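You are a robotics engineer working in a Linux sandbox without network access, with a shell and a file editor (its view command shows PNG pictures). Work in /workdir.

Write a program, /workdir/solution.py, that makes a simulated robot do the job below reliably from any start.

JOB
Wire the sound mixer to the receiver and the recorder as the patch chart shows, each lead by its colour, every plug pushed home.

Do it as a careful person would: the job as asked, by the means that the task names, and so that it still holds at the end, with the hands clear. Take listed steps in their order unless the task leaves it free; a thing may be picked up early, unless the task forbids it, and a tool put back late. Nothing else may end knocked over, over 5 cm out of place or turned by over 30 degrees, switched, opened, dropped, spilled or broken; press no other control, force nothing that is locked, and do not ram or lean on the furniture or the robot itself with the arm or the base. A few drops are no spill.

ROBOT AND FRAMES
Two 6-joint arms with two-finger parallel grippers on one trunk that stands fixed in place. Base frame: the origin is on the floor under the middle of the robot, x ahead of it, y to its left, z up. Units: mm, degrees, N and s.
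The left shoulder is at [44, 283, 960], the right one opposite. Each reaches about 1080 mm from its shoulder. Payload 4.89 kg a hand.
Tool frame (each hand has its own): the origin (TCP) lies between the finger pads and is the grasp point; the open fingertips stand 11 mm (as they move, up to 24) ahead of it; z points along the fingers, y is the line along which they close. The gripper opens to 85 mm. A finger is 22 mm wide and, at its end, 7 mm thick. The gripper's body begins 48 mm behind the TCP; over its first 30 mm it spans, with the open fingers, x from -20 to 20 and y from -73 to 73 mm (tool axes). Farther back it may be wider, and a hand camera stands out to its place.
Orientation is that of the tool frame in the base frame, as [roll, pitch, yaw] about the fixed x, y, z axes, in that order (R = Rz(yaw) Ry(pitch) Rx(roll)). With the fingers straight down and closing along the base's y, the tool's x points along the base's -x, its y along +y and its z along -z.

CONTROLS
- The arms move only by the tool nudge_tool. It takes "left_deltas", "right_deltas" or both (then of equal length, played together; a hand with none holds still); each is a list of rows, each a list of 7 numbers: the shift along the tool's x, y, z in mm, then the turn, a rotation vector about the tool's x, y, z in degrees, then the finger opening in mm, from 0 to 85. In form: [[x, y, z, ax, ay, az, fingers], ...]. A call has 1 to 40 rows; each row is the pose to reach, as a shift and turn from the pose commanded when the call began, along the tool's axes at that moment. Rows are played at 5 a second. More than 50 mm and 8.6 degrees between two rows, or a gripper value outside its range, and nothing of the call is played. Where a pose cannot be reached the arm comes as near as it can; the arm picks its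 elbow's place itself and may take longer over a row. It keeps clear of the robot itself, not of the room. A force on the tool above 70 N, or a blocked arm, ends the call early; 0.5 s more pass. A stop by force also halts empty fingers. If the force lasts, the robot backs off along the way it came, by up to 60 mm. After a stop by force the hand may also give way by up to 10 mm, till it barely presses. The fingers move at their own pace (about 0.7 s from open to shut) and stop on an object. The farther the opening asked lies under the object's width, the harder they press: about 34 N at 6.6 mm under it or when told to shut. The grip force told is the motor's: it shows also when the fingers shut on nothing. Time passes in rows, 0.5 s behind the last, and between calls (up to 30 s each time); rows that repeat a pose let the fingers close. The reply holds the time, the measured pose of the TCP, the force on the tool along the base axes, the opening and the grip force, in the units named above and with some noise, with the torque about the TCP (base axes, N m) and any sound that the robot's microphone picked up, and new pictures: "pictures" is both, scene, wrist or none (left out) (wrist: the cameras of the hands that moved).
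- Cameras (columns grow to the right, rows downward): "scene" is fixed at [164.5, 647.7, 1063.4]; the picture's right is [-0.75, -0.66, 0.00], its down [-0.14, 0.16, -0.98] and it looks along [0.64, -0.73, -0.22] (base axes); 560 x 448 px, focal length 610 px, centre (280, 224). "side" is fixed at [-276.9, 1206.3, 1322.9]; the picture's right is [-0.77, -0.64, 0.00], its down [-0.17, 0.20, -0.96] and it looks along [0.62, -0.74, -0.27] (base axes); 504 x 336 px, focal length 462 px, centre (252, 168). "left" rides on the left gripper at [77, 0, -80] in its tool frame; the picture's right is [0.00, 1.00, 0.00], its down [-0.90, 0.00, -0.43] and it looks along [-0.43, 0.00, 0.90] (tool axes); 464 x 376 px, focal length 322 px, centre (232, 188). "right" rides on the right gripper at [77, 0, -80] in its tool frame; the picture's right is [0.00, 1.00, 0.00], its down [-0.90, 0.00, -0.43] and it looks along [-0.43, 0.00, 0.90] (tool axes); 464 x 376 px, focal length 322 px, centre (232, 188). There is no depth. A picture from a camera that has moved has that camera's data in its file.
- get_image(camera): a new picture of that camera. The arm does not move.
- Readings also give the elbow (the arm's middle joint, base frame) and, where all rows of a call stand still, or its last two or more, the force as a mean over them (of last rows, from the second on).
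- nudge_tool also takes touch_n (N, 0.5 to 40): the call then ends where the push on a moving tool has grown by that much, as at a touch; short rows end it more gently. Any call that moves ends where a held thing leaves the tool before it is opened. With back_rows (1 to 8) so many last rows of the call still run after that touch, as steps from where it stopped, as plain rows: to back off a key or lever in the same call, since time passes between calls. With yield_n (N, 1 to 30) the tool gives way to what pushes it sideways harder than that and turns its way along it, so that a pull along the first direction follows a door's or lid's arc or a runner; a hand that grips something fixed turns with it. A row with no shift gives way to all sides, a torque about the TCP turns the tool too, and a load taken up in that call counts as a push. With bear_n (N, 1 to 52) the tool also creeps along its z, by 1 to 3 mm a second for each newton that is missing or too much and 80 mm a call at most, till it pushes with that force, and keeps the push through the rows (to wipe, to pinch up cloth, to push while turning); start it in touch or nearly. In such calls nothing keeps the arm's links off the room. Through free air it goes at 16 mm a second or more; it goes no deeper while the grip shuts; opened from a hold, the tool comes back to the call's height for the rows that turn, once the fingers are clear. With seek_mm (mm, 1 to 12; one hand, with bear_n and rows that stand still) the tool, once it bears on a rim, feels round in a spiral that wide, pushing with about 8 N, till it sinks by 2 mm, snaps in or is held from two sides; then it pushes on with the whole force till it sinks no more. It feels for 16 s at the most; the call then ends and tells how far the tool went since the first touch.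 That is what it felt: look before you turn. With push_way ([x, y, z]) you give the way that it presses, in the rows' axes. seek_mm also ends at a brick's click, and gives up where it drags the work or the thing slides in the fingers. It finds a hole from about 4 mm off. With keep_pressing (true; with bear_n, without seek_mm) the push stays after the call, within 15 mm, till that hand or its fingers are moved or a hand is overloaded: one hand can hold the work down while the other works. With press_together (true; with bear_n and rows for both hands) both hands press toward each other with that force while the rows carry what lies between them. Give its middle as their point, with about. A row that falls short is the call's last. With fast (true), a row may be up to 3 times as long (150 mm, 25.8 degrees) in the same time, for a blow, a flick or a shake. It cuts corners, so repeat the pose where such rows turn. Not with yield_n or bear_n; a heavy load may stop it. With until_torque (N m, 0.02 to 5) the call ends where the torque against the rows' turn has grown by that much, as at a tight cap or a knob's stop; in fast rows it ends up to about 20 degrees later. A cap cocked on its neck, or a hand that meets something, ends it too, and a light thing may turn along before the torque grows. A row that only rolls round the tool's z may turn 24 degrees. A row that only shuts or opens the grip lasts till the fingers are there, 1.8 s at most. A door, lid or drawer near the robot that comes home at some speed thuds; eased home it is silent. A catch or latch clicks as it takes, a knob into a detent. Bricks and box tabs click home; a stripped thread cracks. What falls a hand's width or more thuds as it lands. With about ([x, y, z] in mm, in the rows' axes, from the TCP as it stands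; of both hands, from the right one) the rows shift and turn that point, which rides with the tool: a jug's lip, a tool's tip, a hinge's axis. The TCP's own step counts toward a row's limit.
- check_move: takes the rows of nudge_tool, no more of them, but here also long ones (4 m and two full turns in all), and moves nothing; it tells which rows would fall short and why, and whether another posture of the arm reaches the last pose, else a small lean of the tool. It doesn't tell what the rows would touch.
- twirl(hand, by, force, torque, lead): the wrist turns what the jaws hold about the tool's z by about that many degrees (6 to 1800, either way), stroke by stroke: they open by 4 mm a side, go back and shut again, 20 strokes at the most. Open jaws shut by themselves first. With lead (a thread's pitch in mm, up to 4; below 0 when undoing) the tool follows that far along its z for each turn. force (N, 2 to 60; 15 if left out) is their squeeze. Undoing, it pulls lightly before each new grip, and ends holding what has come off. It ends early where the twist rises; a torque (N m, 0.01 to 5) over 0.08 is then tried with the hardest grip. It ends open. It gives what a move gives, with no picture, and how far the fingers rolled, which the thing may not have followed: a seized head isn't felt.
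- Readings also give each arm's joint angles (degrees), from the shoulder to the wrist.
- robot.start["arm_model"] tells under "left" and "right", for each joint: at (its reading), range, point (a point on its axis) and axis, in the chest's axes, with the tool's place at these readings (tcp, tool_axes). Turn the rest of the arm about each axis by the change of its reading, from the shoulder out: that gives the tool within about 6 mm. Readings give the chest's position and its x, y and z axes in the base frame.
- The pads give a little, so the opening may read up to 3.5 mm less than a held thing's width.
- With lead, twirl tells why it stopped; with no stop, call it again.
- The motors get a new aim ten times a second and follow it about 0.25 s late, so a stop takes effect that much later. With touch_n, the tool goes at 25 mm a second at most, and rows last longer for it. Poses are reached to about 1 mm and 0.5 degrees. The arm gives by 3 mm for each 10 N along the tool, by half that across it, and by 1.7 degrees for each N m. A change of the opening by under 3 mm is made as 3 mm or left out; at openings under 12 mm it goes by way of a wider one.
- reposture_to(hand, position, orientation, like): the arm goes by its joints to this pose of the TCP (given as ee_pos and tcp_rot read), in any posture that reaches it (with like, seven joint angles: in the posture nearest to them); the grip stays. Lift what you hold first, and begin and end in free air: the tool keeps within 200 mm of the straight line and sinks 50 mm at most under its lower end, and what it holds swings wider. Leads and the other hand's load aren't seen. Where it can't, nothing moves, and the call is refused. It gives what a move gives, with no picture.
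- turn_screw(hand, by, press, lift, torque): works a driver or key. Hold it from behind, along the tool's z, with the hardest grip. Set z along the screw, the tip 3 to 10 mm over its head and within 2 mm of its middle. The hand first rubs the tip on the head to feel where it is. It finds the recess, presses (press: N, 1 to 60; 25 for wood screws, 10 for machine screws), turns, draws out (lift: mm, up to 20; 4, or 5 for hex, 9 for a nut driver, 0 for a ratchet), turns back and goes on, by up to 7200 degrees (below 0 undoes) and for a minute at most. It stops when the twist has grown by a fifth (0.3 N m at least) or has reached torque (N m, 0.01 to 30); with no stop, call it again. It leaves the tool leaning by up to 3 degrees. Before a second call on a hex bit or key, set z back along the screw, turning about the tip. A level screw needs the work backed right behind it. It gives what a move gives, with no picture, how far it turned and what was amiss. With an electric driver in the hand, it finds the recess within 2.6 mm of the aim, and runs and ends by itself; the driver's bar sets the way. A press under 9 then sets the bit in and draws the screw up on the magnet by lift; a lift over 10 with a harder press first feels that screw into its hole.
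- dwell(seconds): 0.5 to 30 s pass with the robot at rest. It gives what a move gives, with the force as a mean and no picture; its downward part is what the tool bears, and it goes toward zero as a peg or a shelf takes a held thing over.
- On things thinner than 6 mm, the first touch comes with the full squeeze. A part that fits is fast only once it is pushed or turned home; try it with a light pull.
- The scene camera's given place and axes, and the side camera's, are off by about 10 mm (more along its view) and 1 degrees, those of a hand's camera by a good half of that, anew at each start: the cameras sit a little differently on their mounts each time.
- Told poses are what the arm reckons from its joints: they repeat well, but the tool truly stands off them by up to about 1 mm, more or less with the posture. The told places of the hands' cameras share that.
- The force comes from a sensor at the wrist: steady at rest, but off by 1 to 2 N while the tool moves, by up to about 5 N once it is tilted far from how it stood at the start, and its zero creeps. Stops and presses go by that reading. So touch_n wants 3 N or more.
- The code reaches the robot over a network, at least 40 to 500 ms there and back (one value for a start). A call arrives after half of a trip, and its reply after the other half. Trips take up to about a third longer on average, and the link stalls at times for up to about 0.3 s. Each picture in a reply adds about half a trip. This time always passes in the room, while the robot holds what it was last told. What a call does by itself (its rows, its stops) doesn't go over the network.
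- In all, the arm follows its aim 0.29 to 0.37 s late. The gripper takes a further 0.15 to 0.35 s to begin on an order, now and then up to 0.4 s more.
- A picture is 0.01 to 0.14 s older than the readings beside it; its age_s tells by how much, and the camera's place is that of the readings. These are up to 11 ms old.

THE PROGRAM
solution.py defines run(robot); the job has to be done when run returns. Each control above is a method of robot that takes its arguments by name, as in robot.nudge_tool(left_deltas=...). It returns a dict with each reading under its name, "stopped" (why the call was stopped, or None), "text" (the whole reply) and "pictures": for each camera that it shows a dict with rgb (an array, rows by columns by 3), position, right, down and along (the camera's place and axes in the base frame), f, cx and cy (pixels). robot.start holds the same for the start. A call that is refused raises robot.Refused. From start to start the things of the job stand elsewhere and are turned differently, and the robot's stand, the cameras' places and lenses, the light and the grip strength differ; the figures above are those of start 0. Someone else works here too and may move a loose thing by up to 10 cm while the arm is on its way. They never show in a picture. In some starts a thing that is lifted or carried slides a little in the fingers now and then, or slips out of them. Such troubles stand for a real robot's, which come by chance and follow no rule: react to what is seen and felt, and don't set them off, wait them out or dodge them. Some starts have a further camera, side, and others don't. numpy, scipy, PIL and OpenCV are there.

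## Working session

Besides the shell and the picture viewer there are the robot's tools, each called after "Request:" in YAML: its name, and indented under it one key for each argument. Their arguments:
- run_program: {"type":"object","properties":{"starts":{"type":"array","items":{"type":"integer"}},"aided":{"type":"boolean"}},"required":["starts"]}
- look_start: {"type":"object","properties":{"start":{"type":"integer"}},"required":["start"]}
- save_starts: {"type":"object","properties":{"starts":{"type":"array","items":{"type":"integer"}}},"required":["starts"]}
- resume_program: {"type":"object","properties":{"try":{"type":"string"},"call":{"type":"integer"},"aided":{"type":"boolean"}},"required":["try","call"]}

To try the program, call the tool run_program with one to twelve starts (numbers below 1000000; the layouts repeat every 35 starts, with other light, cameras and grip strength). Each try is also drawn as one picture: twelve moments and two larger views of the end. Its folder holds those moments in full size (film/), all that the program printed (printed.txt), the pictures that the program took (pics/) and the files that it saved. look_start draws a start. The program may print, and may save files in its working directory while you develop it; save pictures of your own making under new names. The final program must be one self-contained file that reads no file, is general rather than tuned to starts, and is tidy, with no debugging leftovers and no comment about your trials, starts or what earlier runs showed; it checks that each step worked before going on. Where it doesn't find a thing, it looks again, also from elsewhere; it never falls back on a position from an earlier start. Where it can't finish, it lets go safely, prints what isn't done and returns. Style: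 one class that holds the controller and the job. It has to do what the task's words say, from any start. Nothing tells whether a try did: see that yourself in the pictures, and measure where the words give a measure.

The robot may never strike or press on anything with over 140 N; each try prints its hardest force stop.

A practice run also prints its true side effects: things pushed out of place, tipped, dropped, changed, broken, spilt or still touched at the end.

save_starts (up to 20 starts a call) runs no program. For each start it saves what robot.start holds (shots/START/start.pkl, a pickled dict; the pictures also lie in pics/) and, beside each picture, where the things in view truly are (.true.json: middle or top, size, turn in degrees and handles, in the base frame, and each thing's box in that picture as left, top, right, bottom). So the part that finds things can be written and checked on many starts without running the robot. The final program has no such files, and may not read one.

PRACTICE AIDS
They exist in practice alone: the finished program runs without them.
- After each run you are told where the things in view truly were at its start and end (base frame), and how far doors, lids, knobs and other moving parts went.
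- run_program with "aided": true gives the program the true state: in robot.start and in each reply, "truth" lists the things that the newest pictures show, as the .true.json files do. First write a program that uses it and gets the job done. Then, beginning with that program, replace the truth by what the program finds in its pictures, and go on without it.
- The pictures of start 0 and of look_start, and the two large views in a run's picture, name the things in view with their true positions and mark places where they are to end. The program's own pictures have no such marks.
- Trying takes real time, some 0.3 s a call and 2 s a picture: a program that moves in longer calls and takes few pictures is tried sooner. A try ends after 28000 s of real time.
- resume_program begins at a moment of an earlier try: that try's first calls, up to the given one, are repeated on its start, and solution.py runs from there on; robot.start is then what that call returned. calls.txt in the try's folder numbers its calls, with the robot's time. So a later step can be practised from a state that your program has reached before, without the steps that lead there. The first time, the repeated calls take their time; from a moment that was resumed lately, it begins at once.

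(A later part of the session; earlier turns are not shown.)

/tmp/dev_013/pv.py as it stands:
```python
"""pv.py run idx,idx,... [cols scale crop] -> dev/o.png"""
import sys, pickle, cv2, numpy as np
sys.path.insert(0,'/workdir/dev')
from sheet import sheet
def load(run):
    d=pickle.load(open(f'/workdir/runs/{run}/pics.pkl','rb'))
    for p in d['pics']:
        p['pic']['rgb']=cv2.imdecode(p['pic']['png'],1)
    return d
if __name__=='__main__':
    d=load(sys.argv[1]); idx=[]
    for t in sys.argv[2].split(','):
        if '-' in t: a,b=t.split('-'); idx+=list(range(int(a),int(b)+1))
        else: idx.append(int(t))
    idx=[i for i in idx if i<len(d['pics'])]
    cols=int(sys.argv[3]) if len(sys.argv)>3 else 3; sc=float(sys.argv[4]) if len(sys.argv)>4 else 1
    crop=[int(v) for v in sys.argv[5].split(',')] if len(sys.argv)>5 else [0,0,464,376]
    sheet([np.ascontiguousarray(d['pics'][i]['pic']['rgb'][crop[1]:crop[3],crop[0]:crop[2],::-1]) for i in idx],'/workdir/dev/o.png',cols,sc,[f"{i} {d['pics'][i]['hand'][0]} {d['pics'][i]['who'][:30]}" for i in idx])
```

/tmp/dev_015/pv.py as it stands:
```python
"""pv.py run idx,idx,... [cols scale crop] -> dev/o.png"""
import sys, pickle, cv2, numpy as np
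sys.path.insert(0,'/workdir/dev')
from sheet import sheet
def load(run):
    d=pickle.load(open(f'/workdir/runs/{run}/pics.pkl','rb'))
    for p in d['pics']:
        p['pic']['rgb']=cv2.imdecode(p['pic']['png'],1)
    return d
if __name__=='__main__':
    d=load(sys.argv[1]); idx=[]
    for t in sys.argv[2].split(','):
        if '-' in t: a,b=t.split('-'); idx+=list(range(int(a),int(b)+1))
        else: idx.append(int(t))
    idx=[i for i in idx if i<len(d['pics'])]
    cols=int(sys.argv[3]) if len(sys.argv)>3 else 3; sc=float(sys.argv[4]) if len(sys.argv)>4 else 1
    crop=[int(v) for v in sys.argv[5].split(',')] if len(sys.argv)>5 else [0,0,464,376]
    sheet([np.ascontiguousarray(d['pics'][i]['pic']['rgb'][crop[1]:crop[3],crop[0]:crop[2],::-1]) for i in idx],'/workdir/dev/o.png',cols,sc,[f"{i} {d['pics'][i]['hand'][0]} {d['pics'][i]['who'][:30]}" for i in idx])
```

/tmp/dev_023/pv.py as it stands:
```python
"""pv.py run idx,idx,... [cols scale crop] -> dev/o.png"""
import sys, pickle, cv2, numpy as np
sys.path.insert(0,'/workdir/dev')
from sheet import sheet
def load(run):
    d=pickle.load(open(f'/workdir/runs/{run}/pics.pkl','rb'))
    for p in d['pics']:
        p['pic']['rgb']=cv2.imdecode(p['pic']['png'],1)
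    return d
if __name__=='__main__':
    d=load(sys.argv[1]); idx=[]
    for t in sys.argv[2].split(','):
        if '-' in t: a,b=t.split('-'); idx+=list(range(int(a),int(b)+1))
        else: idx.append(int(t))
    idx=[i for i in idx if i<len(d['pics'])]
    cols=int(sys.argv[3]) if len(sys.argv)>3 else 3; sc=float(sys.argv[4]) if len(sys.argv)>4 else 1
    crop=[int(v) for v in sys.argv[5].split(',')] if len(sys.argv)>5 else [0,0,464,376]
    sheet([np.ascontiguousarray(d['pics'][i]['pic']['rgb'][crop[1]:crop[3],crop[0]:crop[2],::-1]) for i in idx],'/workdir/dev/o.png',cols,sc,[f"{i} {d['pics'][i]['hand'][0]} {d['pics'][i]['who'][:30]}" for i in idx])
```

```bash
cd /workdir; sed -n 381,720p dev/p4_ctl.py
```

```text
        """Takes the box's present place from its lettering. True if it was found."""
        empty = [left for label, left in SOCKETS[name].items() if (name, label) not in self.filled]
        for reach in (16, 120):
            place, quality = locate_box(view, name, self.labels[name], empty, self.boxes[name],
                                        self.table_z(hand) + SOCKET_HEIGHT, reach)
            self.note('box', name, place, round(quality, 2))
            if quality > 0.5:
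                self.boxes[name] = place
                return True
        return False

    def spot_plugs(self, hand, view):
        """The loose plugs in a view, on the table or on a box, and the view's maps."""
        table = self.table_z(hand)

        def unplugged(points):
            free = np.ones(len(points), bool)
            for socket in self.filled:
                mouth = self.mouth(socket)
                for out in (12, 30):
                    pixel = project(view, mouth[:3] - out * heading(mouth[3]))
                    free &= np.linalg.norm(points - on_level(view, pixel, points[:1, 2].sum()), axis=1) > 13
            return free

        def on_table(points):
            up_the_ray = points + (view.eye - points) * (BOX_HEIGHT - 15) / (view.eye[2] - table)
            local = self.on_bench(points)
            return (unplugged(points) & (self.box_distance(points) > 0) & (self.box_distance(up_the_ray) > 0)
                    & (local[:, 0] < BOX_DEPTH) & (local[:, 0] > -330) & (np.abs(local[:, 1]) < 700))

        def on_box(points):
            return self.box_distance(points - 15 * UP) <= 0

        colours = [colour for colour, ends in CHART.items() if not self.filled >= set(ends)]
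        plugs, layers = find_plugs(view, table + BARREL_RADIUS, colours, on_table)
        raised, _ = find_plugs(view, table + BOX_HEIGHT + BARREL_RADIUS + 1, [c for c in colours if c in HUES], on_box)
        plugs += [plug for plug in raised if plug.quality > 0.55]
        self.note('spotted', [(plug.colour, plug.place.round(1).tolist(), round(plug.quality, 2)) for plug in plugs])
        return [plug for plug in plugs if plug.quality > 0.45], layers

    def survey(self, wanted):
        """Looks over the table, from ever more places, until the plugs for these sockets have been seen."""
        if self.hidden >= set(wanted):
            return
        lefts = [self.on_bench(self.loose.pop(socket))[1] for socket in wanted if socket in self.loose]
        seen, found = [], {}
        for ahead, offsets, distance, yaw, tilt in (
                (-105, (*lefts, 0, 290, -290, 520, -520), 330, 0, 0), (40, (250, 0, -250), 330, 0, 0),
                (-80, (150, -150, 430, -430), 260, 35, 0), (-150, (300, 0, -300), 330, 0, 30)):
            for left in sorted(offsets, key=lambda left: abs(left - np.mean(lefts or 0))):
                angles = (self.bench_yaw + yaw * np.sign(left), 0, tilt - 10)
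                hand, view = self.look(self.bench_point(ahead, left), distance, angles, aim=17)
                if view is not None:
                    seen = sorted(seen + self.spot_plugs(hand, view)[0], key=lambda plug: -plug.quality)
                    found = self.assign(seen)
                if all(socket in found and found[socket].quality > 0.6 for socket in wanted):
                    break
            if all(socket in found for socket in wanted):
                break
        else:
            self.hidden = set(self.colour_of) - set(found)
        self.loose.update({socket: plug.place for socket, plug in found.items()})

    def assign(self, plugs):
        """{socket: plug} for plugs in order of quality: a lead's plug that lies or points outward is its outer one."""
        found = {}
        for colour, (inner, outer) in CHART.items():
            def outward(plug):
                return self.side_of(inner) * self.on_bench(plug.place[:3] + 150 * heading(plug.place[3]))[1]

            free = [socket for socket in (inner, outer) if socket not in self.filled]
            ends = []
            for plug in plugs:
                if plug.colour == colour and all(np.linalg.norm(plug.place[:2] - end.place[:2]) > 45 for end in ends):
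                    ends.append(plug)
            if len(ends) >= len(free):
                found.update(zip(free, sorted(ends[:len(free)], key=outward)))
            elif ends:
                found[outer if outward(ends[0]) > 150 else inner] = ends[0]
        return found

    # ------------------------------------------------------------------------ picking up

    def grip_pose(self, place, roll, tilt, height=0.3, along=-1.0):
        """The pose at which the shut fingers hold a plug, their lowest corner so high over what it lies on."""
        axes = tool_axes((place[3], roll, tilt))
        corner = 11 * abs(axes[2, 0]) + (BARREL_RADIUS + 7.5) * abs(axes[2, 1])
        bite = (BARREL_RADIUS - height - corner) / -axes[2, 2]
        point = place[:3] + along * heading(place[3])
        return np.r_[point + (bite - FINGERTIP) * axes[:, 2], place[3], roll, tilt], bite

    def socket_roll(self, hand, socket, tilt):
        """The least roll with which this hand, so tilted, reaches a socket; None if there is none."""
        mouth = self.mouth(socket)
        for roll in (0, 8, -8, 16, -16, 24, -24, 30, -30):
            axes = tool_axes((mouth[3], roll, tilt))
            pose = np.r_[mouth[:3] - 16 * heading(mouth[3]) - 20 * axes[:, 2], mouth[3], roll, tilt]
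            farther = pose + np.r_[18 * heading(mouth[3]) + 15 * UP, 0, 0, 0]
            if self.spare_reach(hand, farther) > 0 and self.clearance(pose, 16, socket) > 0:
                return roll
        return None

    def plan_grip(self, place, socket):
        """The best hand, roll, tilt and spot to take a lying plug with, and whether that grip can put it in."""
        best = None
        for hand, tilt in product(self.free_hands(), (0, 10, 20, 30, 40)):
            socket_roll = self.socket_roll(hand, socket, tilt)
            for (lean, aside), side in product(self.LEANS, (1, -1)):
                roll, spot = side * lean, place - np.r_[side * aside * heading(place[3] + 90.0), 0]
                pose, bite = self.grip_pose(spot, roll, tilt)
                spare = min(self.spare_reach(hand, pose), self.spare_reach(hand, pose + np.r_[40 * UP, 0, 0, 0]))
                if spare < 0 or bite + 11 * np.tan(np.radians(tilt)) < 1.4:
                    continue
                room = self.clearance(pose, self.GRIP_OPENING)
                cost = (100 * (socket_roll is None) + 0.3 * abs(socket_roll or 0) + 0.5 * tilt + lean + 3 * aside
                        + 0.02 * tilt * lean + 12 * (1 - ramp(room, 1, 6)) + 6 * (1 - ramp(spare, 0, 150))
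                        + 8 * (self.arms[hand].base[1] * self.side_of(socket) < 0))
                if room >= 1 and (best is None or cost < best.cost):
                    best = SimpleNamespace(hand=hand, roll=roll, tilt=tilt, cost=cost, place=spot,
                                           direct=socket_roll is not None)
        return best

    def close_up(self, end, socket):
        """Looks straight down on one end of a lead: its place, what lies round it, and the grip that takes it to a socket.

        None if that plug cannot be found or gripped.
        """
        for _ in range(4):
            if end not in self.loose:
                self.survey([end])
            if end not in self.loose:
                break
            place = self.loose[end]
            grip = self.plan_grip(place, socket)
            hand, view = self.look(place[:3], 175, (place[3], 0, -12), [grip.hand] if grip else HANDS, aim=14)
            if view is None:
                break
            plugs, layers = self.spot_plugs(hand, view)
            plug = next((plug for plug in plugs if plug.colour == self.colour_of[end]
                         and np.linalg.norm(plug.place[:2] - place[:2]) < 120), None)
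            if plug is None:
                self.survey([end])
                if end not in self.loose or np.abs(wrap(self.loose[end] - place)).max() < 12:
                    break
                continue
            self.loose[end] = plug.place
            grip = self.plan_grip(plug.place, socket)
            if np.abs(wrap(plug.place - place)).max() < 30 and (grip is None or grip.hand == hand):
                return grip and self.size_up(grip, surroundings(view, layers, plug, plugs), end)
        return None

    def size_up(self, grip, around, end):
        """A close look's outcome: the best ways in for the fingers, and whether other leads block even those."""
        place = grip.place
        pose, _ = self.grip_pose(place, grip.roll, grip.tilt)
        costs = {(entry, opening): clutter(around, entry, opening / 2 + 8) + 10 * (opening < self.GRIP_OPENING)
                 + 20 * (entry != 0) + 15 * (entry > 0) + 0.3 * abs(entry) for entry, opening in self.ENTRIES
                 if self.clearance(pose + np.r_[entry * heading(place[3]), 0, 0, 0], opening) > 0.5}
        best, *others = sorted(costs, key=costs.get)
        covered = clutter(around, 0, BARREL_RADIUS) > 25
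        self.note('pick', end, place, grip, [round(clutter(around, 0, BARREL_RADIUS)), round(min(costs.values())), round(clutter(around, 30, PIN_RADIUS + 1))])
        return SimpleNamespace(place=place, grip=grip, entries=[best, *[way for way in others if abs(way[0]) > 20][:2]],
                               blocked=costs[best] > (90 if covered else 250),
                               pin_covered=clutter(around, 30, PIN_RADIUS + 1) > 12)

    def pick(self, sight):
        """Takes the plug of a close look off the table. It gives the hold, or None."""
        if sight is None:
            return None
        hand = sight.grip.hand
        self.hidden.clear()
        pose, _ = self.grip_pose(sight.place, sight.grip.roll, sight.grip.tilt)
        if self.straddle(hand, pose, sight.entries) and (hold := self.close_on(hand, sight.place)):
            hold.direct = sight.grip.direct
            if sight.pin_covered:
                self.back_up(hand, 24, 2 * UP)
            self.back_up(hand, 16, 15 * UP - 60 * tool_axes(pose[3:])[:, 2])
            if not self.empty(hand):
                return hold
        self.release(hand)
        return None

    def straddle(self, hand, pose, entries):
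        """Brings the open fingers down round a plug, by the entry at which they sink deepest. True if deep enough."""
        def enter(along, opening):
            rise = self.land(hand, pose + np.r_[along * heading(pose[3]), 0, 0, 0], opening)
            self.note('landed', along, opening, rise)
            return rise

        rises = {}
        for entry in entries:
            rise = rises[entry] = enter(*entry)
            if rise < 2.5:
                break
        deepest = min(rises, key=rises.get)
        if deepest != entry and rises[deepest] < 5.5:
            entry, rise = deepest, enter(*deepest)
        if rise >= 5.5:
            return False
        along, opening = entry
        if opening < 18 and self.clearance(self.pose(hand), 32) > 1 and pose[4] == 0:
            self.set_fingers(hand, 32.0)
        if along:
            self.set_fingers(hand, self.GRIP_OPENING)
        lift = max(rise + 0.5 - 4.0 * abs(np.sin(np.radians(pose[4]))), -1)
        return self.move(hand, pose + np.r_[lift * UP, 0, 0, 0], step=10)

    def back_up(self, hand, length, lift):
        """Lifts a held plug, and where there is room takes it backward, which draws its pin from under other cords."""
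        pose = self.pose(hand)
        back = pose - np.r_[length * heading(pose[3]), 0, 0, 0]
        self.carry(hand, (back if self.clearance(back, 16) > 1.5 else pose) + np.r_[lift, 0, 0, 0])

    def land(self, hand, pose, opening):
        """Lowers the fingers to a pose until they touch, and tells how far above it they stopped."""
        back = np.r_[-tool_axes(pose[3:])[:, 2], 0, 0, 0]
        if np.abs(wrap(self.pose(hand) - pose)).max() < 60:
            self.shift(hand, 25 * back[:3])
            self.opening[hand] = opening
            self.move(hand, pose + 35 * back)
        elif not self.travel(hand, pose + 75 * back, opening):
            return np.inf
        if self.move(hand, pose + 9 * back, touch_n=5):
            self.move(hand, pose - 3 * back, step=1.5, touch_n=3.5)
        return self.pose(hand)[2] - pose[2]

    def close_on(self, hand, place):
        """Shuts the fingers on a plug at this place. It gives the hold, which is sure if the plug sits well; or None."""
        self.set_fingers(hand, 0.0)
        view, pose = self.view(hand), self.pose(hand)
        middle = (place[:3] - pose[:3]) @ tool_axes(pose[3:]) * [1, 0, 1]
        hold = SimpleNamespace(hand=hand, middle=middle, roll=pose[4], tilt=pose[5], taken_at=place)
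        slide = boot_slide(view, *self.held_axis(hold), 9)
        self.note('closed', slide, hold)
        hold.sure = slide is not None
        if hold.sure:
            hold.middle = middle + slide * heading(pose[3]) @ tool_axes(pose[3:])
        return hold if self.holding(hand) else None

    def held_axis(self, hold):
        """The held plug's middle and the way it points."""
        pose = self.pose(hold.hand)
        axes = tool_axes(pose[3:])
        return pose[:3] + axes @ hold.middle, axes @ tool_axes((0, 0, hold.tilt))[0]

    def empty(self, hand):
        return self.state[hand + '_grip_width'] < 2.0

    def holding(self, hand):
        """True if the fingers stand as wide as one plug's barrel."""
        return 12.0 < self.state[hand + '_grip_width'] < 15.5

    def check_hold(self, hold, view):
        """True if the plug still sits in the fingers as it did when they shut."""
        slide = boot_slide(view, *self.held_axis(hold), 6)
        self.note('hold', slide)
        return self.holding(hold.hand) and slide is not None and abs(slide) < 1.5

    def reach_toward(self, grip, place, target):
        """The place nearest to the target, on the way to it, at which this grip can lay a plug down."""
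        for share in np.arange(1.0, 0.0, -0.05):
            spot = place + share * np.r_[target[:3] - place[:3], wrap(target[3] - place[3])]
            pose, _ = self.grip_pose(np.r_[spot[:2], target[2], spot[3]], grip.roll, grip.tilt)
            if (min(self.spare_reach(grip.hand, pose + np.r_[lift * UP, 0, 0, 0]) for lift in (0, 60)) > 15
                    and self.clearance(pose, self.GRIP_OPENING) > 1):
                return np.r_[spot[:2], target[2], spot[3]]
        return place

    def lay_down(self, hold, place):
        """Lowers what the hand holds onto the table at this place. False if the plug was lost on the way."""
        hand = hold.hand
        if not self.empty(hand):
            pose = self.holding_pose(hold, place[:3], place[3], hold.roll)
            fingers = tool_axes(pose[3:])[:, 2]
            if not self.carry(hand, pose - np.r_[60 * fingers, 0, 0, 0]):
                pose[:2] = self.pose(hand)[:2]
            if not self.empty(hand) and self.move(hand, pose - np.r_[15 * fingers, 0, 0, 0], touch_n=8):
                self.move(hand, pose + np.r_[1 * UP, 0, 0, 0], step=3, touch_n=6)
        return self.holding(hand)

    def release(self, hand):
        """Opens the fingers and draws them back."""
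        self.set_fingers(hand, self.GRIP_OPENING)
        pose = self.pose(hand)
        self.shift(hand, -35 * tool_axes(pose[3:])[:, 2] - 3 * heading(pose[3]))

    # ------------------------------------------------------------------------ plugging in

    def holding_pose(self, hold, point, yaw, roll, extra_tilt=0.0):
        """The pose that brings the held plug's middle to a point, level and pointing at this yaw."""
        angles = (yaw, roll, hold.tilt + extra_tilt)
        return np.r_[point - tool_axes(angles) @ hold.middle, angles]

    def insert(self, hold, socket):
        """Carries the held plug to its socket and pushes it in. False if it is still in the hand, or lost."""
        hand, name = hold.hand, socket[0]
        mouth = self.mouth(socket, hand)
        roll = self.socket_roll(hand, socket, hold.tilt) or 0
        stand_off = mouth[:3] - 85 * heading(mouth[3]) + 85 * UP
        if not self.carry(hand, self.holding_pose(hold, stand_off, mouth[3], roll / 2, max(0.0, 40 - hold.tilt))):
            return False
        view = self.view(hand)
        if not (self.check_hold(hold, view) and self.follow_box(name, hand, view)):
            return False
        if self.tries[socket] < 6 and cord_on_pin(view, *self.held_axis(hold)) > 0.45:
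            self.note('cord on pin')
            return False
        mouth = self.mouth(socket, hand)
        way = heading(mouth[3])

        def at(depth, lift=0.0, aside=0.0):
            tip = mouth[:3] + depth * way + lift * UP + aside * heading(mouth[3] + 90.0)
            return self.holding_pose(hold, tip - PIN_END * way, mouth[3], roll)

        self.move(hand, at(-25, 25))
        self.move(hand, at(-14), touch_n=8)
        for lift, aside in ((0, 0), (2.2, 0), (-2.2, 0), (0, 2.2), (0, -2.2), (4.4, 0), (-4.4, 0)):
            self.move(hand, at(-7, lift, aside))
            free_force = self.state[hand + '_wrist_force'] @ way
            if not self.check_hold(hold, self.view(hand)):
                break
            self.move(hand, at(13, lift, aside), step=2, touch_n=15)
            self.note('entered', (self.pose(hand) - at(0))[:3] @ way)
            if (self.pose(hand) - at(0))[:3] @ way < 5:
                continue
            snapped = self.push_home(hand, socket)
            if not snapped and self.holding(hand):
                self.shift(hand, -6 * way, step=1.5)
                self.note('pull', self.state[hand + '_wrist_force'] @ way - free_force)
                if self.state[hand + '_wrist_force'] @ way - free_force < 1.5:
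                    break
            self.filled.add(socket)
            self.loose.pop(socket, None)
            self.release(hand)
            if not snapped:
                self.verify(name)
            return True
        self.move(hand, at(-30), step=10)
        self.move(hand, at(-40, 40))
        return False
```

```bash
cd /workdir; sed -n 721,1035p dev/p4_ctl.py
```

```text
    def push_home(self, hand, socket):
        """Pushes the held plug straight on into its socket, harder where it sticks. True if it snapped home."""
        way = heading(self.mouth(socket)[3])
        for force in (27, 40):
            start = self.pose(hand)
            bearing_now = max(-(self.state[hand + '_wrist_force'] @ way), 5.0) - 5.0
            self.shift(hand, 50 * way, step=2, touch_n=max(force - bearing_now, 5.0))
            self.note('pushed', 'snap' in self.state['text'], (self.pose(hand) - start)[:3] @ way)
            if 'snap' in self.state['text']:
                self.snapped.add(socket)
                return True
            if self.empty(hand):
                break
        return False

    def inspect(self, name):
        """{socket: how far its plug stands out} for a box's filled sockets: infinite if empty, None if hidden."""
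        gaps = dict.fromkeys(socket for socket in self.filled if socket[0] == name)
        for distance, roll, tilt in ((250, 0, 28), (230, 15, 22), (230, -15, 22), (280, 0, 40)):
            unseen = [socket for socket, gap in gaps.items() if gap is None]
            if not unseen:
                break
            middle = np.mean([self.mouth(socket)[:3] for socket in unseen], axis=0)
            hand, view = self.look(middle, distance, (self.boxes[name][2], roll, tilt), aim=18)
            if view is None or not self.follow_box(name, hand, view):
                continue
            nuts = find_nuts(view, self.boxes[name][2], self.table_z(hand) + SOCKET_HEIGHT)
            for socket in unseen:
                mouth = self.mouth(socket, hand)
                slide = boot_slide(view, mouth[:3] - (BARREL_END + 12) * heading(mouth[3]), heading(mouth[3]), 18)
                if slide is not None:
                    gaps[socket] = 12 - slide
                elif any(nut.quality > 0.76 and np.linalg.norm(nut.point - mouth[:3]) < 4 for nut in nuts):
                    gaps[socket] = np.inf
        self.note('gaps', gaps)
        return gaps

    def reseat(self, socket, gap):
        """Grips a plug that stands out of its socket by this much and pushes it home."""
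        choices = [(hand, roll, tilt) for tilt in (0, 10, 20, 30, 40) for hand in self.calibrated
                   for roll in [self.socket_roll(hand, socket, tilt)] if roll is not None]
        if not choices:
            return
        hand, roll, tilt = min(choices, key=lambda choice: abs(choice[1]) + choice[2])
        mouth = self.mouth(socket, hand)
        angles = (mouth[3], roll, tilt)
        fingers = tool_axes(angles)[:, 2]
        pose = np.r_[mouth[:3] - (BARREL_END + gap + 2) * heading(mouth[3]) - 18 * fingers, angles]
        if self.travel(hand, pose - np.r_[45 * fingers, 0, 0, 0], self.GRIP_OPENING):
            if self.move(hand, pose, step=5, touch_n=10):
                self.set_fingers(hand, 0.0)
                if self.empty(hand):
                    self.filled.remove(socket)
                else:
                    self.push_home(hand, socket)
            self.release(hand)

    def verify(self, name):
        """Looks at the plugs put in a box and pushes home those that stand out. It gives the sockets found right."""
        right = set()
        for socket, gap in self.inspect(name).items():
            if gap is None:
                gap = 0.0 if socket in self.snapped else 4.0
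            if gap < (2.2 if socket in self.snapped else 0.3):
                right.add(socket)
                continue
            self.snapped.discard(socket)
            if np.isfinite(gap):
                self.reseat(socket, gap)
            else:
                self.filled.remove(socket)
        return right

    # ------------------------------------------------------------------------ the job

    def left_of(self, socket):
        return self.on_bench(self.mouth(socket))[1]

    def side_of(self, socket):
        """1 if this socket's lead runs to the left of the mixer, -1 if to the right."""
        return np.sign(self.left_of(CHART[self.colour_of[socket]][1]))

    def resting_place(self, socket, left, lane=None):
        """A place in its lead's lane, or in this one, for a socket's plug, pointing away from the lead's other end."""
        points_left = self.side_of(socket) * (-1 if socket[0] == 'mixer' else 1)
        point = self.bench_point(lane or self.lanes[self.colour_of[socket]], left, BARREL_RADIUS)
        return np.r_[point, self.bench_yaw + 90.0 * points_left]

    def share_lanes(self):
        """Gives each lead a strip of the table, clear of its edge, in the order in which the outer plugs lie."""
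        def ahead(colour):
            return [-110, *(self.on_bench(self.loose[end])[0] for end in CHART[colour] if end in self.loose)][-1]

        colours = sorted(CHART, key=ahead, reverse=True)
        for colour in colours:
            fellows = [other for other in colours if self.side_of(CHART[other][0]) == self.side_of(CHART[colour][0])]
            self.lanes[colour] = -78 + 18 * (len(fellows) - 1) - 36 * fellows.index(colour)

    def has_room(self, outer):
        """True if a hand reaches far enough to this lead's side to lay the lead out there."""
        pose, _ = self.grip_pose(self.resting_place(outer, self.side_of(outer) * (CORD_LENGTH + 20)), 0, 0)
        return any(self.spare_reach(hand, pose) > 15 for hand in self.hands)

    def relay(self, end, target):
        """Takes one end of a lead to a place, or as near it as reach allows. It gives the hand that still holds it there."""
        for _ in range(3):
            sight = self.close_up(end, end)
            if sight is None or sight.blocked:
                break
            if hold := self.pick(sight):
                self.loose[end] = self.reach_toward(hold, sight.place, target)
                if self.lay_down(hold, self.loose[end]):
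                    return hold.hand
                self.release(hold.hand)
        return None

    def clear_edge(self):
        """Brings back the plugs that lie on the table's very edge, before a pull on their cords tips them over it."""
        for end, place in list(self.loose.items()):
            ahead, left = self.on_bench(place)
            target = self.resting_place(end, left + 15 * np.sin(np.radians(place[3] - self.bench_yaw)), 40 - TABLE_DEPTH)
            if ahead < 15 - TABLE_DEPTH and (hand := self.relay(end, target)):
                self.release(hand)

    def draw(self, inner, outer):
        """Pulls a lead along its lane until its inner plug lies before the mixer. It gives the hand that holds it."""
        target = self.resting_place(outer, self.left_of(inner) / 2 + self.side_of(outer) * (CORD_LENGTH + 70))
        hand = self.relay(outer, target)
        if hand and inner in self.loose:
            lead = self.loose[inner][:3] - self.loose[outer][:3]
            self.loose[inner][:3] = self.loose[outer][:3] + (CORD_LENGTH - 2 * BOOT_END) * unit(lead)
        return hand

    def spread(self):
        """Draws each lead to its own side, the hindmost first. Where one drags another back, both hands pull them apart."""
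        drawn = {hand: {} for hand in HANDS}
        for colour in self.lanes:
            inner, outer = CHART[colour]
            hand = self.filled.isdisjoint(CHART[colour]) and self.draw(inner, outer)
            if hand:
                drawn[hand][outer] = self.on_bench(self.loose[outer])[1]
                self.busy = {hand}
                for other in self.free_hands():
                    self.draw_again(drawn[other])
                self.busy = set()
                self.hidden.clear()
                self.release(hand)

    def draw_again(self, lefts):
        """Draws those leads once more whose outer plugs no longer lie as far out as they were laid."""
        self.survey(list(lefts))
        for outer, left in lefts.items():
            if outer in self.loose and self.side_of(outer) * (left - self.on_bench(self.loose[outer])[1]) > 35:
                self.note('again', outer)
                if hand := self.draw(*CHART[self.colour_of[outer]]):
                    self.release(hand)

    def lift_out(self, inner, outer):
        """Lifts a lead clear of the others by a free plug and trails it in from its own side. It gives the hold."""
        hold = self.pick(self.close_up(outer, inner)) or self.pick(self.close_up(inner, inner))
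        if hold is None:
            return None
        hand, side = hold.hand, self.side_of(outer)
        lane = np.clip(self.lanes[self.colour_of[inner]], -150, -80)

        def hanging(left, height=self.HANGING_HEIGHT):
            return self.holding_pose(hold, self.bench_point(lane + 50, left, height), self.bench_yaw, 0, 40 - hold.tilt)

        lefts = [left for left in side * np.arange(-100.0, CORD_LENGTH + 140, 20) + self.left_of(inner) / 2
                 if self.spare_reach(hand, hanging(left)) > 20]
        middle = np.mean([self.on_bench(self.loose[end])[1] for end in (inner, outer) if end in self.loose])
        self.note('lift', inner, middle, lefts[-1:])
        if lefts and self.carry(hand, hanging(min(lefts, key=lambda left: abs(left - middle)))):
            if self.move(hand, hanging(lefts[-1]), step=20) and self.move(hand, hanging(self.left_of(inner) + side * 90, 170), step=20):
                self.loose[outer] = self.resting_place(outer, lefts[-1] - side * 90)
        hold.taken_at = self.resting_place(inner, self.left_of(inner))
        return hold

    def take_cord(self, socket, anchor):
        """Grips the cord that comes from the anchor socket at a free spot far along it. It gives the hand and that length."""
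        colour, middle = self.colour_of[socket], (self.left_of(socket) + self.left_of(anchor)) / 2
        yaw = self.bench_yaw + 25 * (self.tries[socket] % 3 - 1)
        hand, view = self.look(self.bench_point(-95, middle), 330, (yaw, 0, -10), aim=17)
        if view is None:
            return None, 0.0
        z, mouth = self.table_z(hand) + BARREL_RADIUS, self.mouth(anchor, hand)
        layers = plug_layers(view, z)
        root = on_level(view, project(view, mouth[:3] - 45 * heading(mouth[3])), z)
        spots = [SimpleNamespace(colour=colour, place=place, length=CORD_STEP * index)
                 for index, place in enumerate(trace_cord(view, layers, colour, np.r_[root, mouth[3] + 180]))]
        self.note('traced', socket, len(spots))
        spots = [spot for spot in spots if spot.length > 85 and 12 - TABLE_DEPTH < self.on_bench(spot.place)[0] < -60]
        for spot in sorted(spots, key=lambda spot: 2 * clutter(surroundings(view, layers, spot, []), 0, 17) - spot.length):
            grip = self.plan_grip(spot.place, socket) or self.plan_grip(spot.place + [0, 0, 0, 180], socket)
            if grip and abs(grip.roll) <= 5 and grip.tilt <= 20:
                self.hidden.clear()
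                pose, _ = self.grip_pose(grip.place, grip.roll, grip.tilt)
                if self.land(grip.hand, pose, self.GRIP_OPENING) < 12:
                    self.shift(grip.hand, 1.5 * UP)
                    self.note('cord', spot, self.pose(grip.hand)[2] - pose[2])
                    if 1.5 < self.set_fingers(grip.hand, 0.0) < 10:
                        return grip.hand, spot.length
                self.release(grip.hand)
                break
        return None, 0.0

    def fetch(self, socket, anchor):
        """Pulls a plug that cannot be gripped into the open by its cord, whose other end is in the anchor socket."""
        hand, length = self.take_cord(socket, anchor)
        if hand is None:
            return
        side, radius, tail = np.sign(self.left_of(socket) - self.left_of(anchor)), 0.8 * length, CORD_LENGTH + 70 - length

        def swing(out, height):
            point = self.bench_point(-95, self.left_of(anchor) + side * out, height + FINGERTIP)
            return self.move(hand, np.r_[point, self.pose(hand)[3:]], touch_n=4.5)

        taken = self.pose(hand) + np.r_[8 * UP, 0, 0, 0]
        back = np.interp(length, [100, 260], [0.8 * radius, 0])
        rise = min(tail - 20, radius)
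        out = np.sqrt(radius ** 2 - rise ** 2)
        if not (self.shift(hand, 45 * UP, touch_n=4.5) and swing(-back, SOCKET_HEIGHT + np.sqrt(radius ** 2 - back ** 2))
                and swing(out, SOCKET_HEIGHT + rise) and swing(max(out - 0.5 * rise, 0.5 * radius), 14)):
            self.move(hand, taken, touch_n=8)
        self.release(hand)
        self.slip_off(hand, taken)
        self.loose.pop(socket, None)

    def slip_off(self, hand, low):
        """Raises the open hand beyond a cord's length. Where one hangs on a finger, it turns out of it at a low pose."""
        for turn in (0, 60, -60, 120, -120, 0):
            if self.shift(hand, (self.table_z() + self.HANGING_HEIGHT - self.pose(hand)[2]) * UP, touch_n=3.5):
                return
            self.move(hand, low + [0, 0, 0, turn, 0, 0], touch_n=8)

    def connect(self, socket):
        """Takes the plug for this socket and puts it in, or at least where it can be taken better."""
        inner, outer = CHART[self.colour_of[socket]]
        other = inner if socket == outer else outer
        sight = self.close_up(socket, socket)
        self.tries[socket] += 1
        if socket == inner and not self.filled & {inner, outer} and self.has_room(outer) and (
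                sight is None or sight.blocked or self.tries[socket] % 3 == 0
                or self.side_of(inner) * (self.left_of(inner) - self.on_bench(sight.place)[1]) > 170):
            hold = self.lift_out(inner, outer)
            self.tries[socket] += 2 * (hold is None)
        elif other in self.filled and (sight is None or self.tries[socket] == 7):
            self.fetch(socket, other)
            self.tries[socket] += 1
            return
        elif sight is None or sight.blocked and self.tries[socket] < 3:
            self.tries[socket] += 2
            return
        else:
            hold = self.pick(sight)
        if hold and not (hold.direct and hold.sure and self.insert(hold, socket)):
            place = hold.taken_at
            if not (hold.direct and hold.sure) or self.tries[socket] > 1:
                far = socket == outer and hold.direct and self.has_room(outer)
                left = self.left_of(inner) + self.side_of(outer) * (CORD_LENGTH - 50) if far else self.left_of(socket)
                place = self.reach_toward(hold, place, self.resting_place(socket, left))
            self.lay_down(hold, place)
            self.release(hold.hand)
            self.loose[socket] = place

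    def wire(self, sockets):
        """Fills those of these sockets that are empty, in their order, but putting off the troublesome ones."""
        while missing := [socket for socket in sockets if socket not in self.filled and self.tries[socket] < 9]:
            self.connect(min(missing, key=lambda socket: self.tries[socket] // 3))

    def patch(self):
        """Wires the leads in an order in which no cord comes to lie on a plug that still waits."""
        def inner_first(leads):
            return sorted((inner for inner, _ in leads), key=lambda s: (self.side_of(s), -self.side_of(s) * self.left_of(s)))

        def outer_first(leads):
            return sorted((outer for _, outer in leads), key=lambda s: (-self.side_of(s), abs(self.left_of(s))))

        self.survey(list(self.colour_of))
        self.share_lanes()
        self.clear_edge()
        self.wire([socket for socket, place in self.loose.items() if place[2] > self.table_z() + BOX_HEIGHT])
        cramped = [ends for ends in CHART.values() if not self.has_room(ends[1])]
        self.wire(outer_first(cramped))
        self.wire(inner_first(cramped))
        self.spread()
        for _ in range(3):
            self.tries = dict.fromkeys(self.tries, 0)
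            self.wire(inner_first(CHART.values()))
            self.wire(outer_first(CHART.values()))
            self.done = {socket for name in self.boxes for socket in self.verify(name)}
            if len(self.done) == len(self.colour_of):
                break

    def run(self):
        try:
            self.find_boxes()
            self.learn_labels()
            self.patch()
        except (LookupError, self.robot.Refused) as trouble:
            print(f'Stopped: {trouble}.')
        for hand in HANDS:
            if self.opening[hand] == 0:
                self.shift(hand, (self.table_z() + FINGERTIP - self.pose(hand)[2]) * UP, touch_n=5)
                self.release(hand)
        for hand in HANDS:
            self.park(hand)
        for (name, label), colour in self.colour_of.items():
            if (name, label) not in self.done:
                print(f'Not done: the {colour} plug is not known to be home in {label} of the {name}.')


def run(robot):
    Patcher(robot).run()
```

```bash
cd /workdir; python3 dev/pv.py 025_start286 90-98,116; python3 dev/lg.py 025_start286 | tail -80 | cut -c1-220
```

```text
@23 p9 calibration right 35 [-2.6 2.2 3.7 0 0.1 -0.2 780 859.6 -90.7 0 850.5 -339.5 -3.2] [0.2 0.3 0.6] | see13:b684/30/121(0.84),y696/-217/-91(0.84),r759/-266/-88(0.76),w722/17/88(0.76),g728/-218/-122(0.65)
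@46 p20 calibration left 42 [-0.1 -4.5 -5.9 0.1 0.2 -0 779.9 859.6 -91.1 0 852.3 165.6 3.8] [0.2 0.3 0.4] | see21:y697/230/90(0.87),b684/28/120(0.83),r760/179/90(0.79),g802/214/90(0.65),w708/12/126(0.44) | see22:b808/-38
@54 p23 RIGHT [808.4 -385.7 746.7 -92.5] r r14 t0 c14.0 [0, 0, 0] landed 0 22 0.1 closed24 0.4 | see25:r760/178/90(0.93),g802/214/91(0.84)
@72 p25 BOOM [802.2 213.8 746.6 91 ] l r-10 t0 c10.0 [0, 0, 0] landed 0 22 -0.1 closed26 -0.4 | see27:b796/-609/-86(0.81) | see28:r760/180/90(0.9),y697/222/89(0.84)
@92 p28 HOST [760.1 179.6 746.6 90 ] l r0 t0 c0.0 [0, 6, 0] landed 0 22 -0.3 closed29 0.0 | see30:b797/-610/-86(0.85) | see31:w701/-430/-92(0.79)
@113 p31 LEFT [701.4 -429.5 746.7 -91.5] r r0 t0 c0.0 [0, 0, 3] landed 0 22 -0.3 closed32 0.0 | see33:r786/406/94(0.75),g820/433/88(0.69) | see34:y697/223/89(0.94)
@134 p34 GUEST [697 222.8 746.6 89 ] l r0 t0 c0.0 [0, 0, 0] landed 0 22 -0.2 closed35 -0.1 | see36:w761/-586/-90(0.87),b775/-446/-84(0.81) again (recorder, RIGHT) | see37:b775/-449/-85(0.8)
@151 p37 RIGHT [775.3 -449.1 746.7 -85 ] r r0 t0 c0.0 [0, 2, 0] landed 0 22 -0.2 closed38 0.8 | see39:w749/-140/77(0.9),b725/-173/98(0.89)
@174 p39 OUT R [724.6 -173.2 746.7 98 ] r r0 t0 c0.0 [0, 57, 0] landed 30 12 -0.1 closed40 0.6 h-0.1 box41[859.4 -90.8 0.1] 0.81 h0.0 entered 12.2 pushed T 23.5 | see43:w758/-141/76(0.91),y739/-63/-88(0.85),r765/-33/-91(
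@199 p43 OUT L [758.5 -141.1 746.7 76.5] r r0 t0 c0.0 [0, 0, 0] landed 0 22 -0.1 closed44 0.0 h0.4 box45[860.4 -91.1 0.3] 0.91 h0.0 entered 11.8 pushed T 21.9 | see47:r764/-38/-92(0.92),y739/-67/-90(0.88),g753/-8/-102(0.
@223 p47 IN 1 [753.3 -8 746.6 -102.5] l r0 t0 c2.0 [0, 69, 92] landed -54 12 -0.1 closed48 1.8 h0.2 box49[860.5 -91.6 0.2] 0.78 h0.0 entered 11.4 pushed F 12.1 pushed F 0.4 box51[860.9 -90.6 -0 ] 0.9
@250 p51 gaps {OUT L: -0.4, IN 1: 10.0, OUT R: -0.8} pushed F 3.8 pushed F 0.5 | see52:y736/-69/-88(0.92) | see53:y737/-68/-87(0.82) | see54:y736/-68/-86(0.79) | see55:y747/378/89(0.81),r769/362/78(0.8),g792/366/72(0.71)
@313 p69 HOST [768.7 361.5 746.6 78.5] l r0 t0 c2.4 [0, 69, 0] landed 30 12 0.1 closed70 -0.1 lift (mixer, IN 2) 451.6 [544.9] h-0.5 box71[860.6 -91.3 0.2] 0.93 h0.2 entered 11.5 pushed T 20.9 | see73:y736/-68/-88(0.87)
@342 p73 IN 3 [736.2 -67.9 746.7 -87.5] r r0 t0 c8.0 [0, 0, 6] landed 0 22 -0.2 closed74 -0.1 h0.0 box75[861.2 -90.7 0.1] 0.9 h-0.3 entered 12.1 pushed T 20.3 | see77:g806/378/70(0.84)
@366 p77 BOOM [806 378.4 746.6 70 ] l r0 t0 c0.0 [0, 0, 0] landed 0 22 -0.1 closed78 0.8 h-0.5 box79[851.9 165.4 3.7] 0.92 h-0.7 entered 11.9 pushed T 25.0 | see81: | see82:y717/264/80(0.86),r777/308/60(0.73) | see83:y71
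@395 p83 GUEST [717 265.3 746.6 80.5] l r0 t0 c0.0 [0, 0, 0] landed 0 22 -0.3 closed84 -0.4 h-2.4 | see86:y716/266/82(0.92)
@415 p86 GUEST [716.5 265.7 746.6 82.5] l r0 t0 c0.0 [0, 0, 0] landed 0 22 -0.0 closed87 -0.1 h-0.1 box88[853.9 164.4 4.6] 0.92 h-0.1 entered 11.9 pushed T 23.9 | see90:r777/309/62(0.9)
@438 p90 HOST [777.1 308.9 746.6 62 ] l r0 t0 c0.0 [0, 5, 0] landed 0 22 -0.3 closed91 -1.1 h0.0 box92[856.7 167.8 2.6] 0.91 cord on pin | see93:r778/310/62(0.9)
@458 p93 HOST [777.8 310.2 746.6 62.5] l r0 t0 c0.0 [0, 3, 0] landed 0 22 -0.3 closed94 -1.5 h0.2 box95[857.1 167.7 2.4] 0.91 cord on pin | see96:r783/312/82(0.88)
@478 p96 HOST [782.7 311.6 746.6 81.5] l r0 t0 c0.0 [0, 10, 0] landed 0 22 -0.2 closed97 -1.1 h0.0 box98[857.1 167.6 2.6] 0.92 cord on pin | see99:b761/-503/-62(0.89),w747/-514/-78(0.79)
@499 p99 LEFT [746.7 -514.5 746.7 -78 ] r r0 t0 c0.0 [0, 59, 3] landed 30 12 0.0 closed100 -3.0 h-0.1 box101[850.6 -339.5 -2.9] 0.86 h-0.1 entered 11.9 pushed T 25.4 | see103:b771/-485/-53(0.88)
@524 p103 RIGHT [770.6 -485.2 746.7 -53 ] r r0 t0 c0.0 [0, 0, 0] landed 0 22 -0.3 closed104 1.2 h0.0 box105[856.8 -340.6 -3.1] 0.89 h0.0 entered 11.4 pushed F 28.8 pushed F 0.0 pull 3.7 box107[859.9 -342.7 -0.5] 0.96
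@548 p107 gaps {LEFT: -0.8, RIGHT: 11.2} pushed T 16.7 | see108:r788/310/82(0.89)
@560 p108 HOST [788.5 310.5 746.6 82.5] l r0 t0 c0.0 [0, 6, 0] landed 0 22 -0.3 closed109 -1.0 h-0.1 box110[857.1 167.8 2.5] 0.92 cord on pin | see111:r791/310/78(0.88)
@580 p111 HOST [790.6 310.1 746.6 78.5] l r0 t0 c0.0 [0, 4, 0] landed 0 22 -0.0 closed112 -1.5 h0.2 box113[858 167.7 2.4] 0.92 cord on pin | see114:r787/312/84(0.89)
@600 p114 HOST [787.2 311.5 746.6 84 ] l r0 t0 c0.0 [0, 10, 0] landed 0 22 -0.3 closed115 -0.7 h0.2 box116[857.3 167.7 2.5] 0.93 h0.0 entered 8.4 pushed F 31.2 pushed F 0.0 pull 0.4 | see118:r788/309/78(0.88)
@630 p118 HOST [788.3 309.3 746.6 77.5] l r0 t0 c0.0 [0, 9, 0] traced (receiver, HOST) 47 cord (colour=red, place=([768.1, 239.6, 746.6, 76.1]), length=360.0) 0.9 | see120: | see121:r781/249/47(0.75) | see122:r781/249/46
@655 p122 HOST [780.9 249.3 746.6 46.5] l r0 t0 c0.0 [0, 5, 0] landed 0 22 -0.2 closed123 0.4 h0.2 box124[860.7 171.1 0.1] 0.9 h-0.1 entered 11.5 pushed T 21.4 box126[860.8 -90.5 -0 ] 0.95
@678 p126 gaps {IN 1: 9.0, OUT L: -0.6, OUT R: -0.8, IN 2: -0.2, IN 3: -0.6} pushed T 10.0 box127[860.7 170.8 -0 ] 0.96
@689 p127 gaps {GUEST: -0.4, BOOM: -0.8, HOST: -0.8} box128[860.8 -343.5 0.5] 0.96
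@692 p128 gaps {LEFT: -0.6, RIGHT: -0.4} box129[861 -90.5 -0 ] 0.96
@694 p129 gaps {IN 1: -0.4, OUT L: -0.8, OUT R: -0.8, IN 2: -0.6, IN 3: -0.8} box130[861.1 171 -0.2] 0.97
@697 p130 gaps {GUEST: -0.2, BOOM: -0.8, HOST: -0.4} box131[860.8 -343.5 0.1] 0.97
@700 p131 gaps {LEFT: -0.4, RIGHT: -0.2}
@701 p131 END filled 10 tries {} real 1247
```

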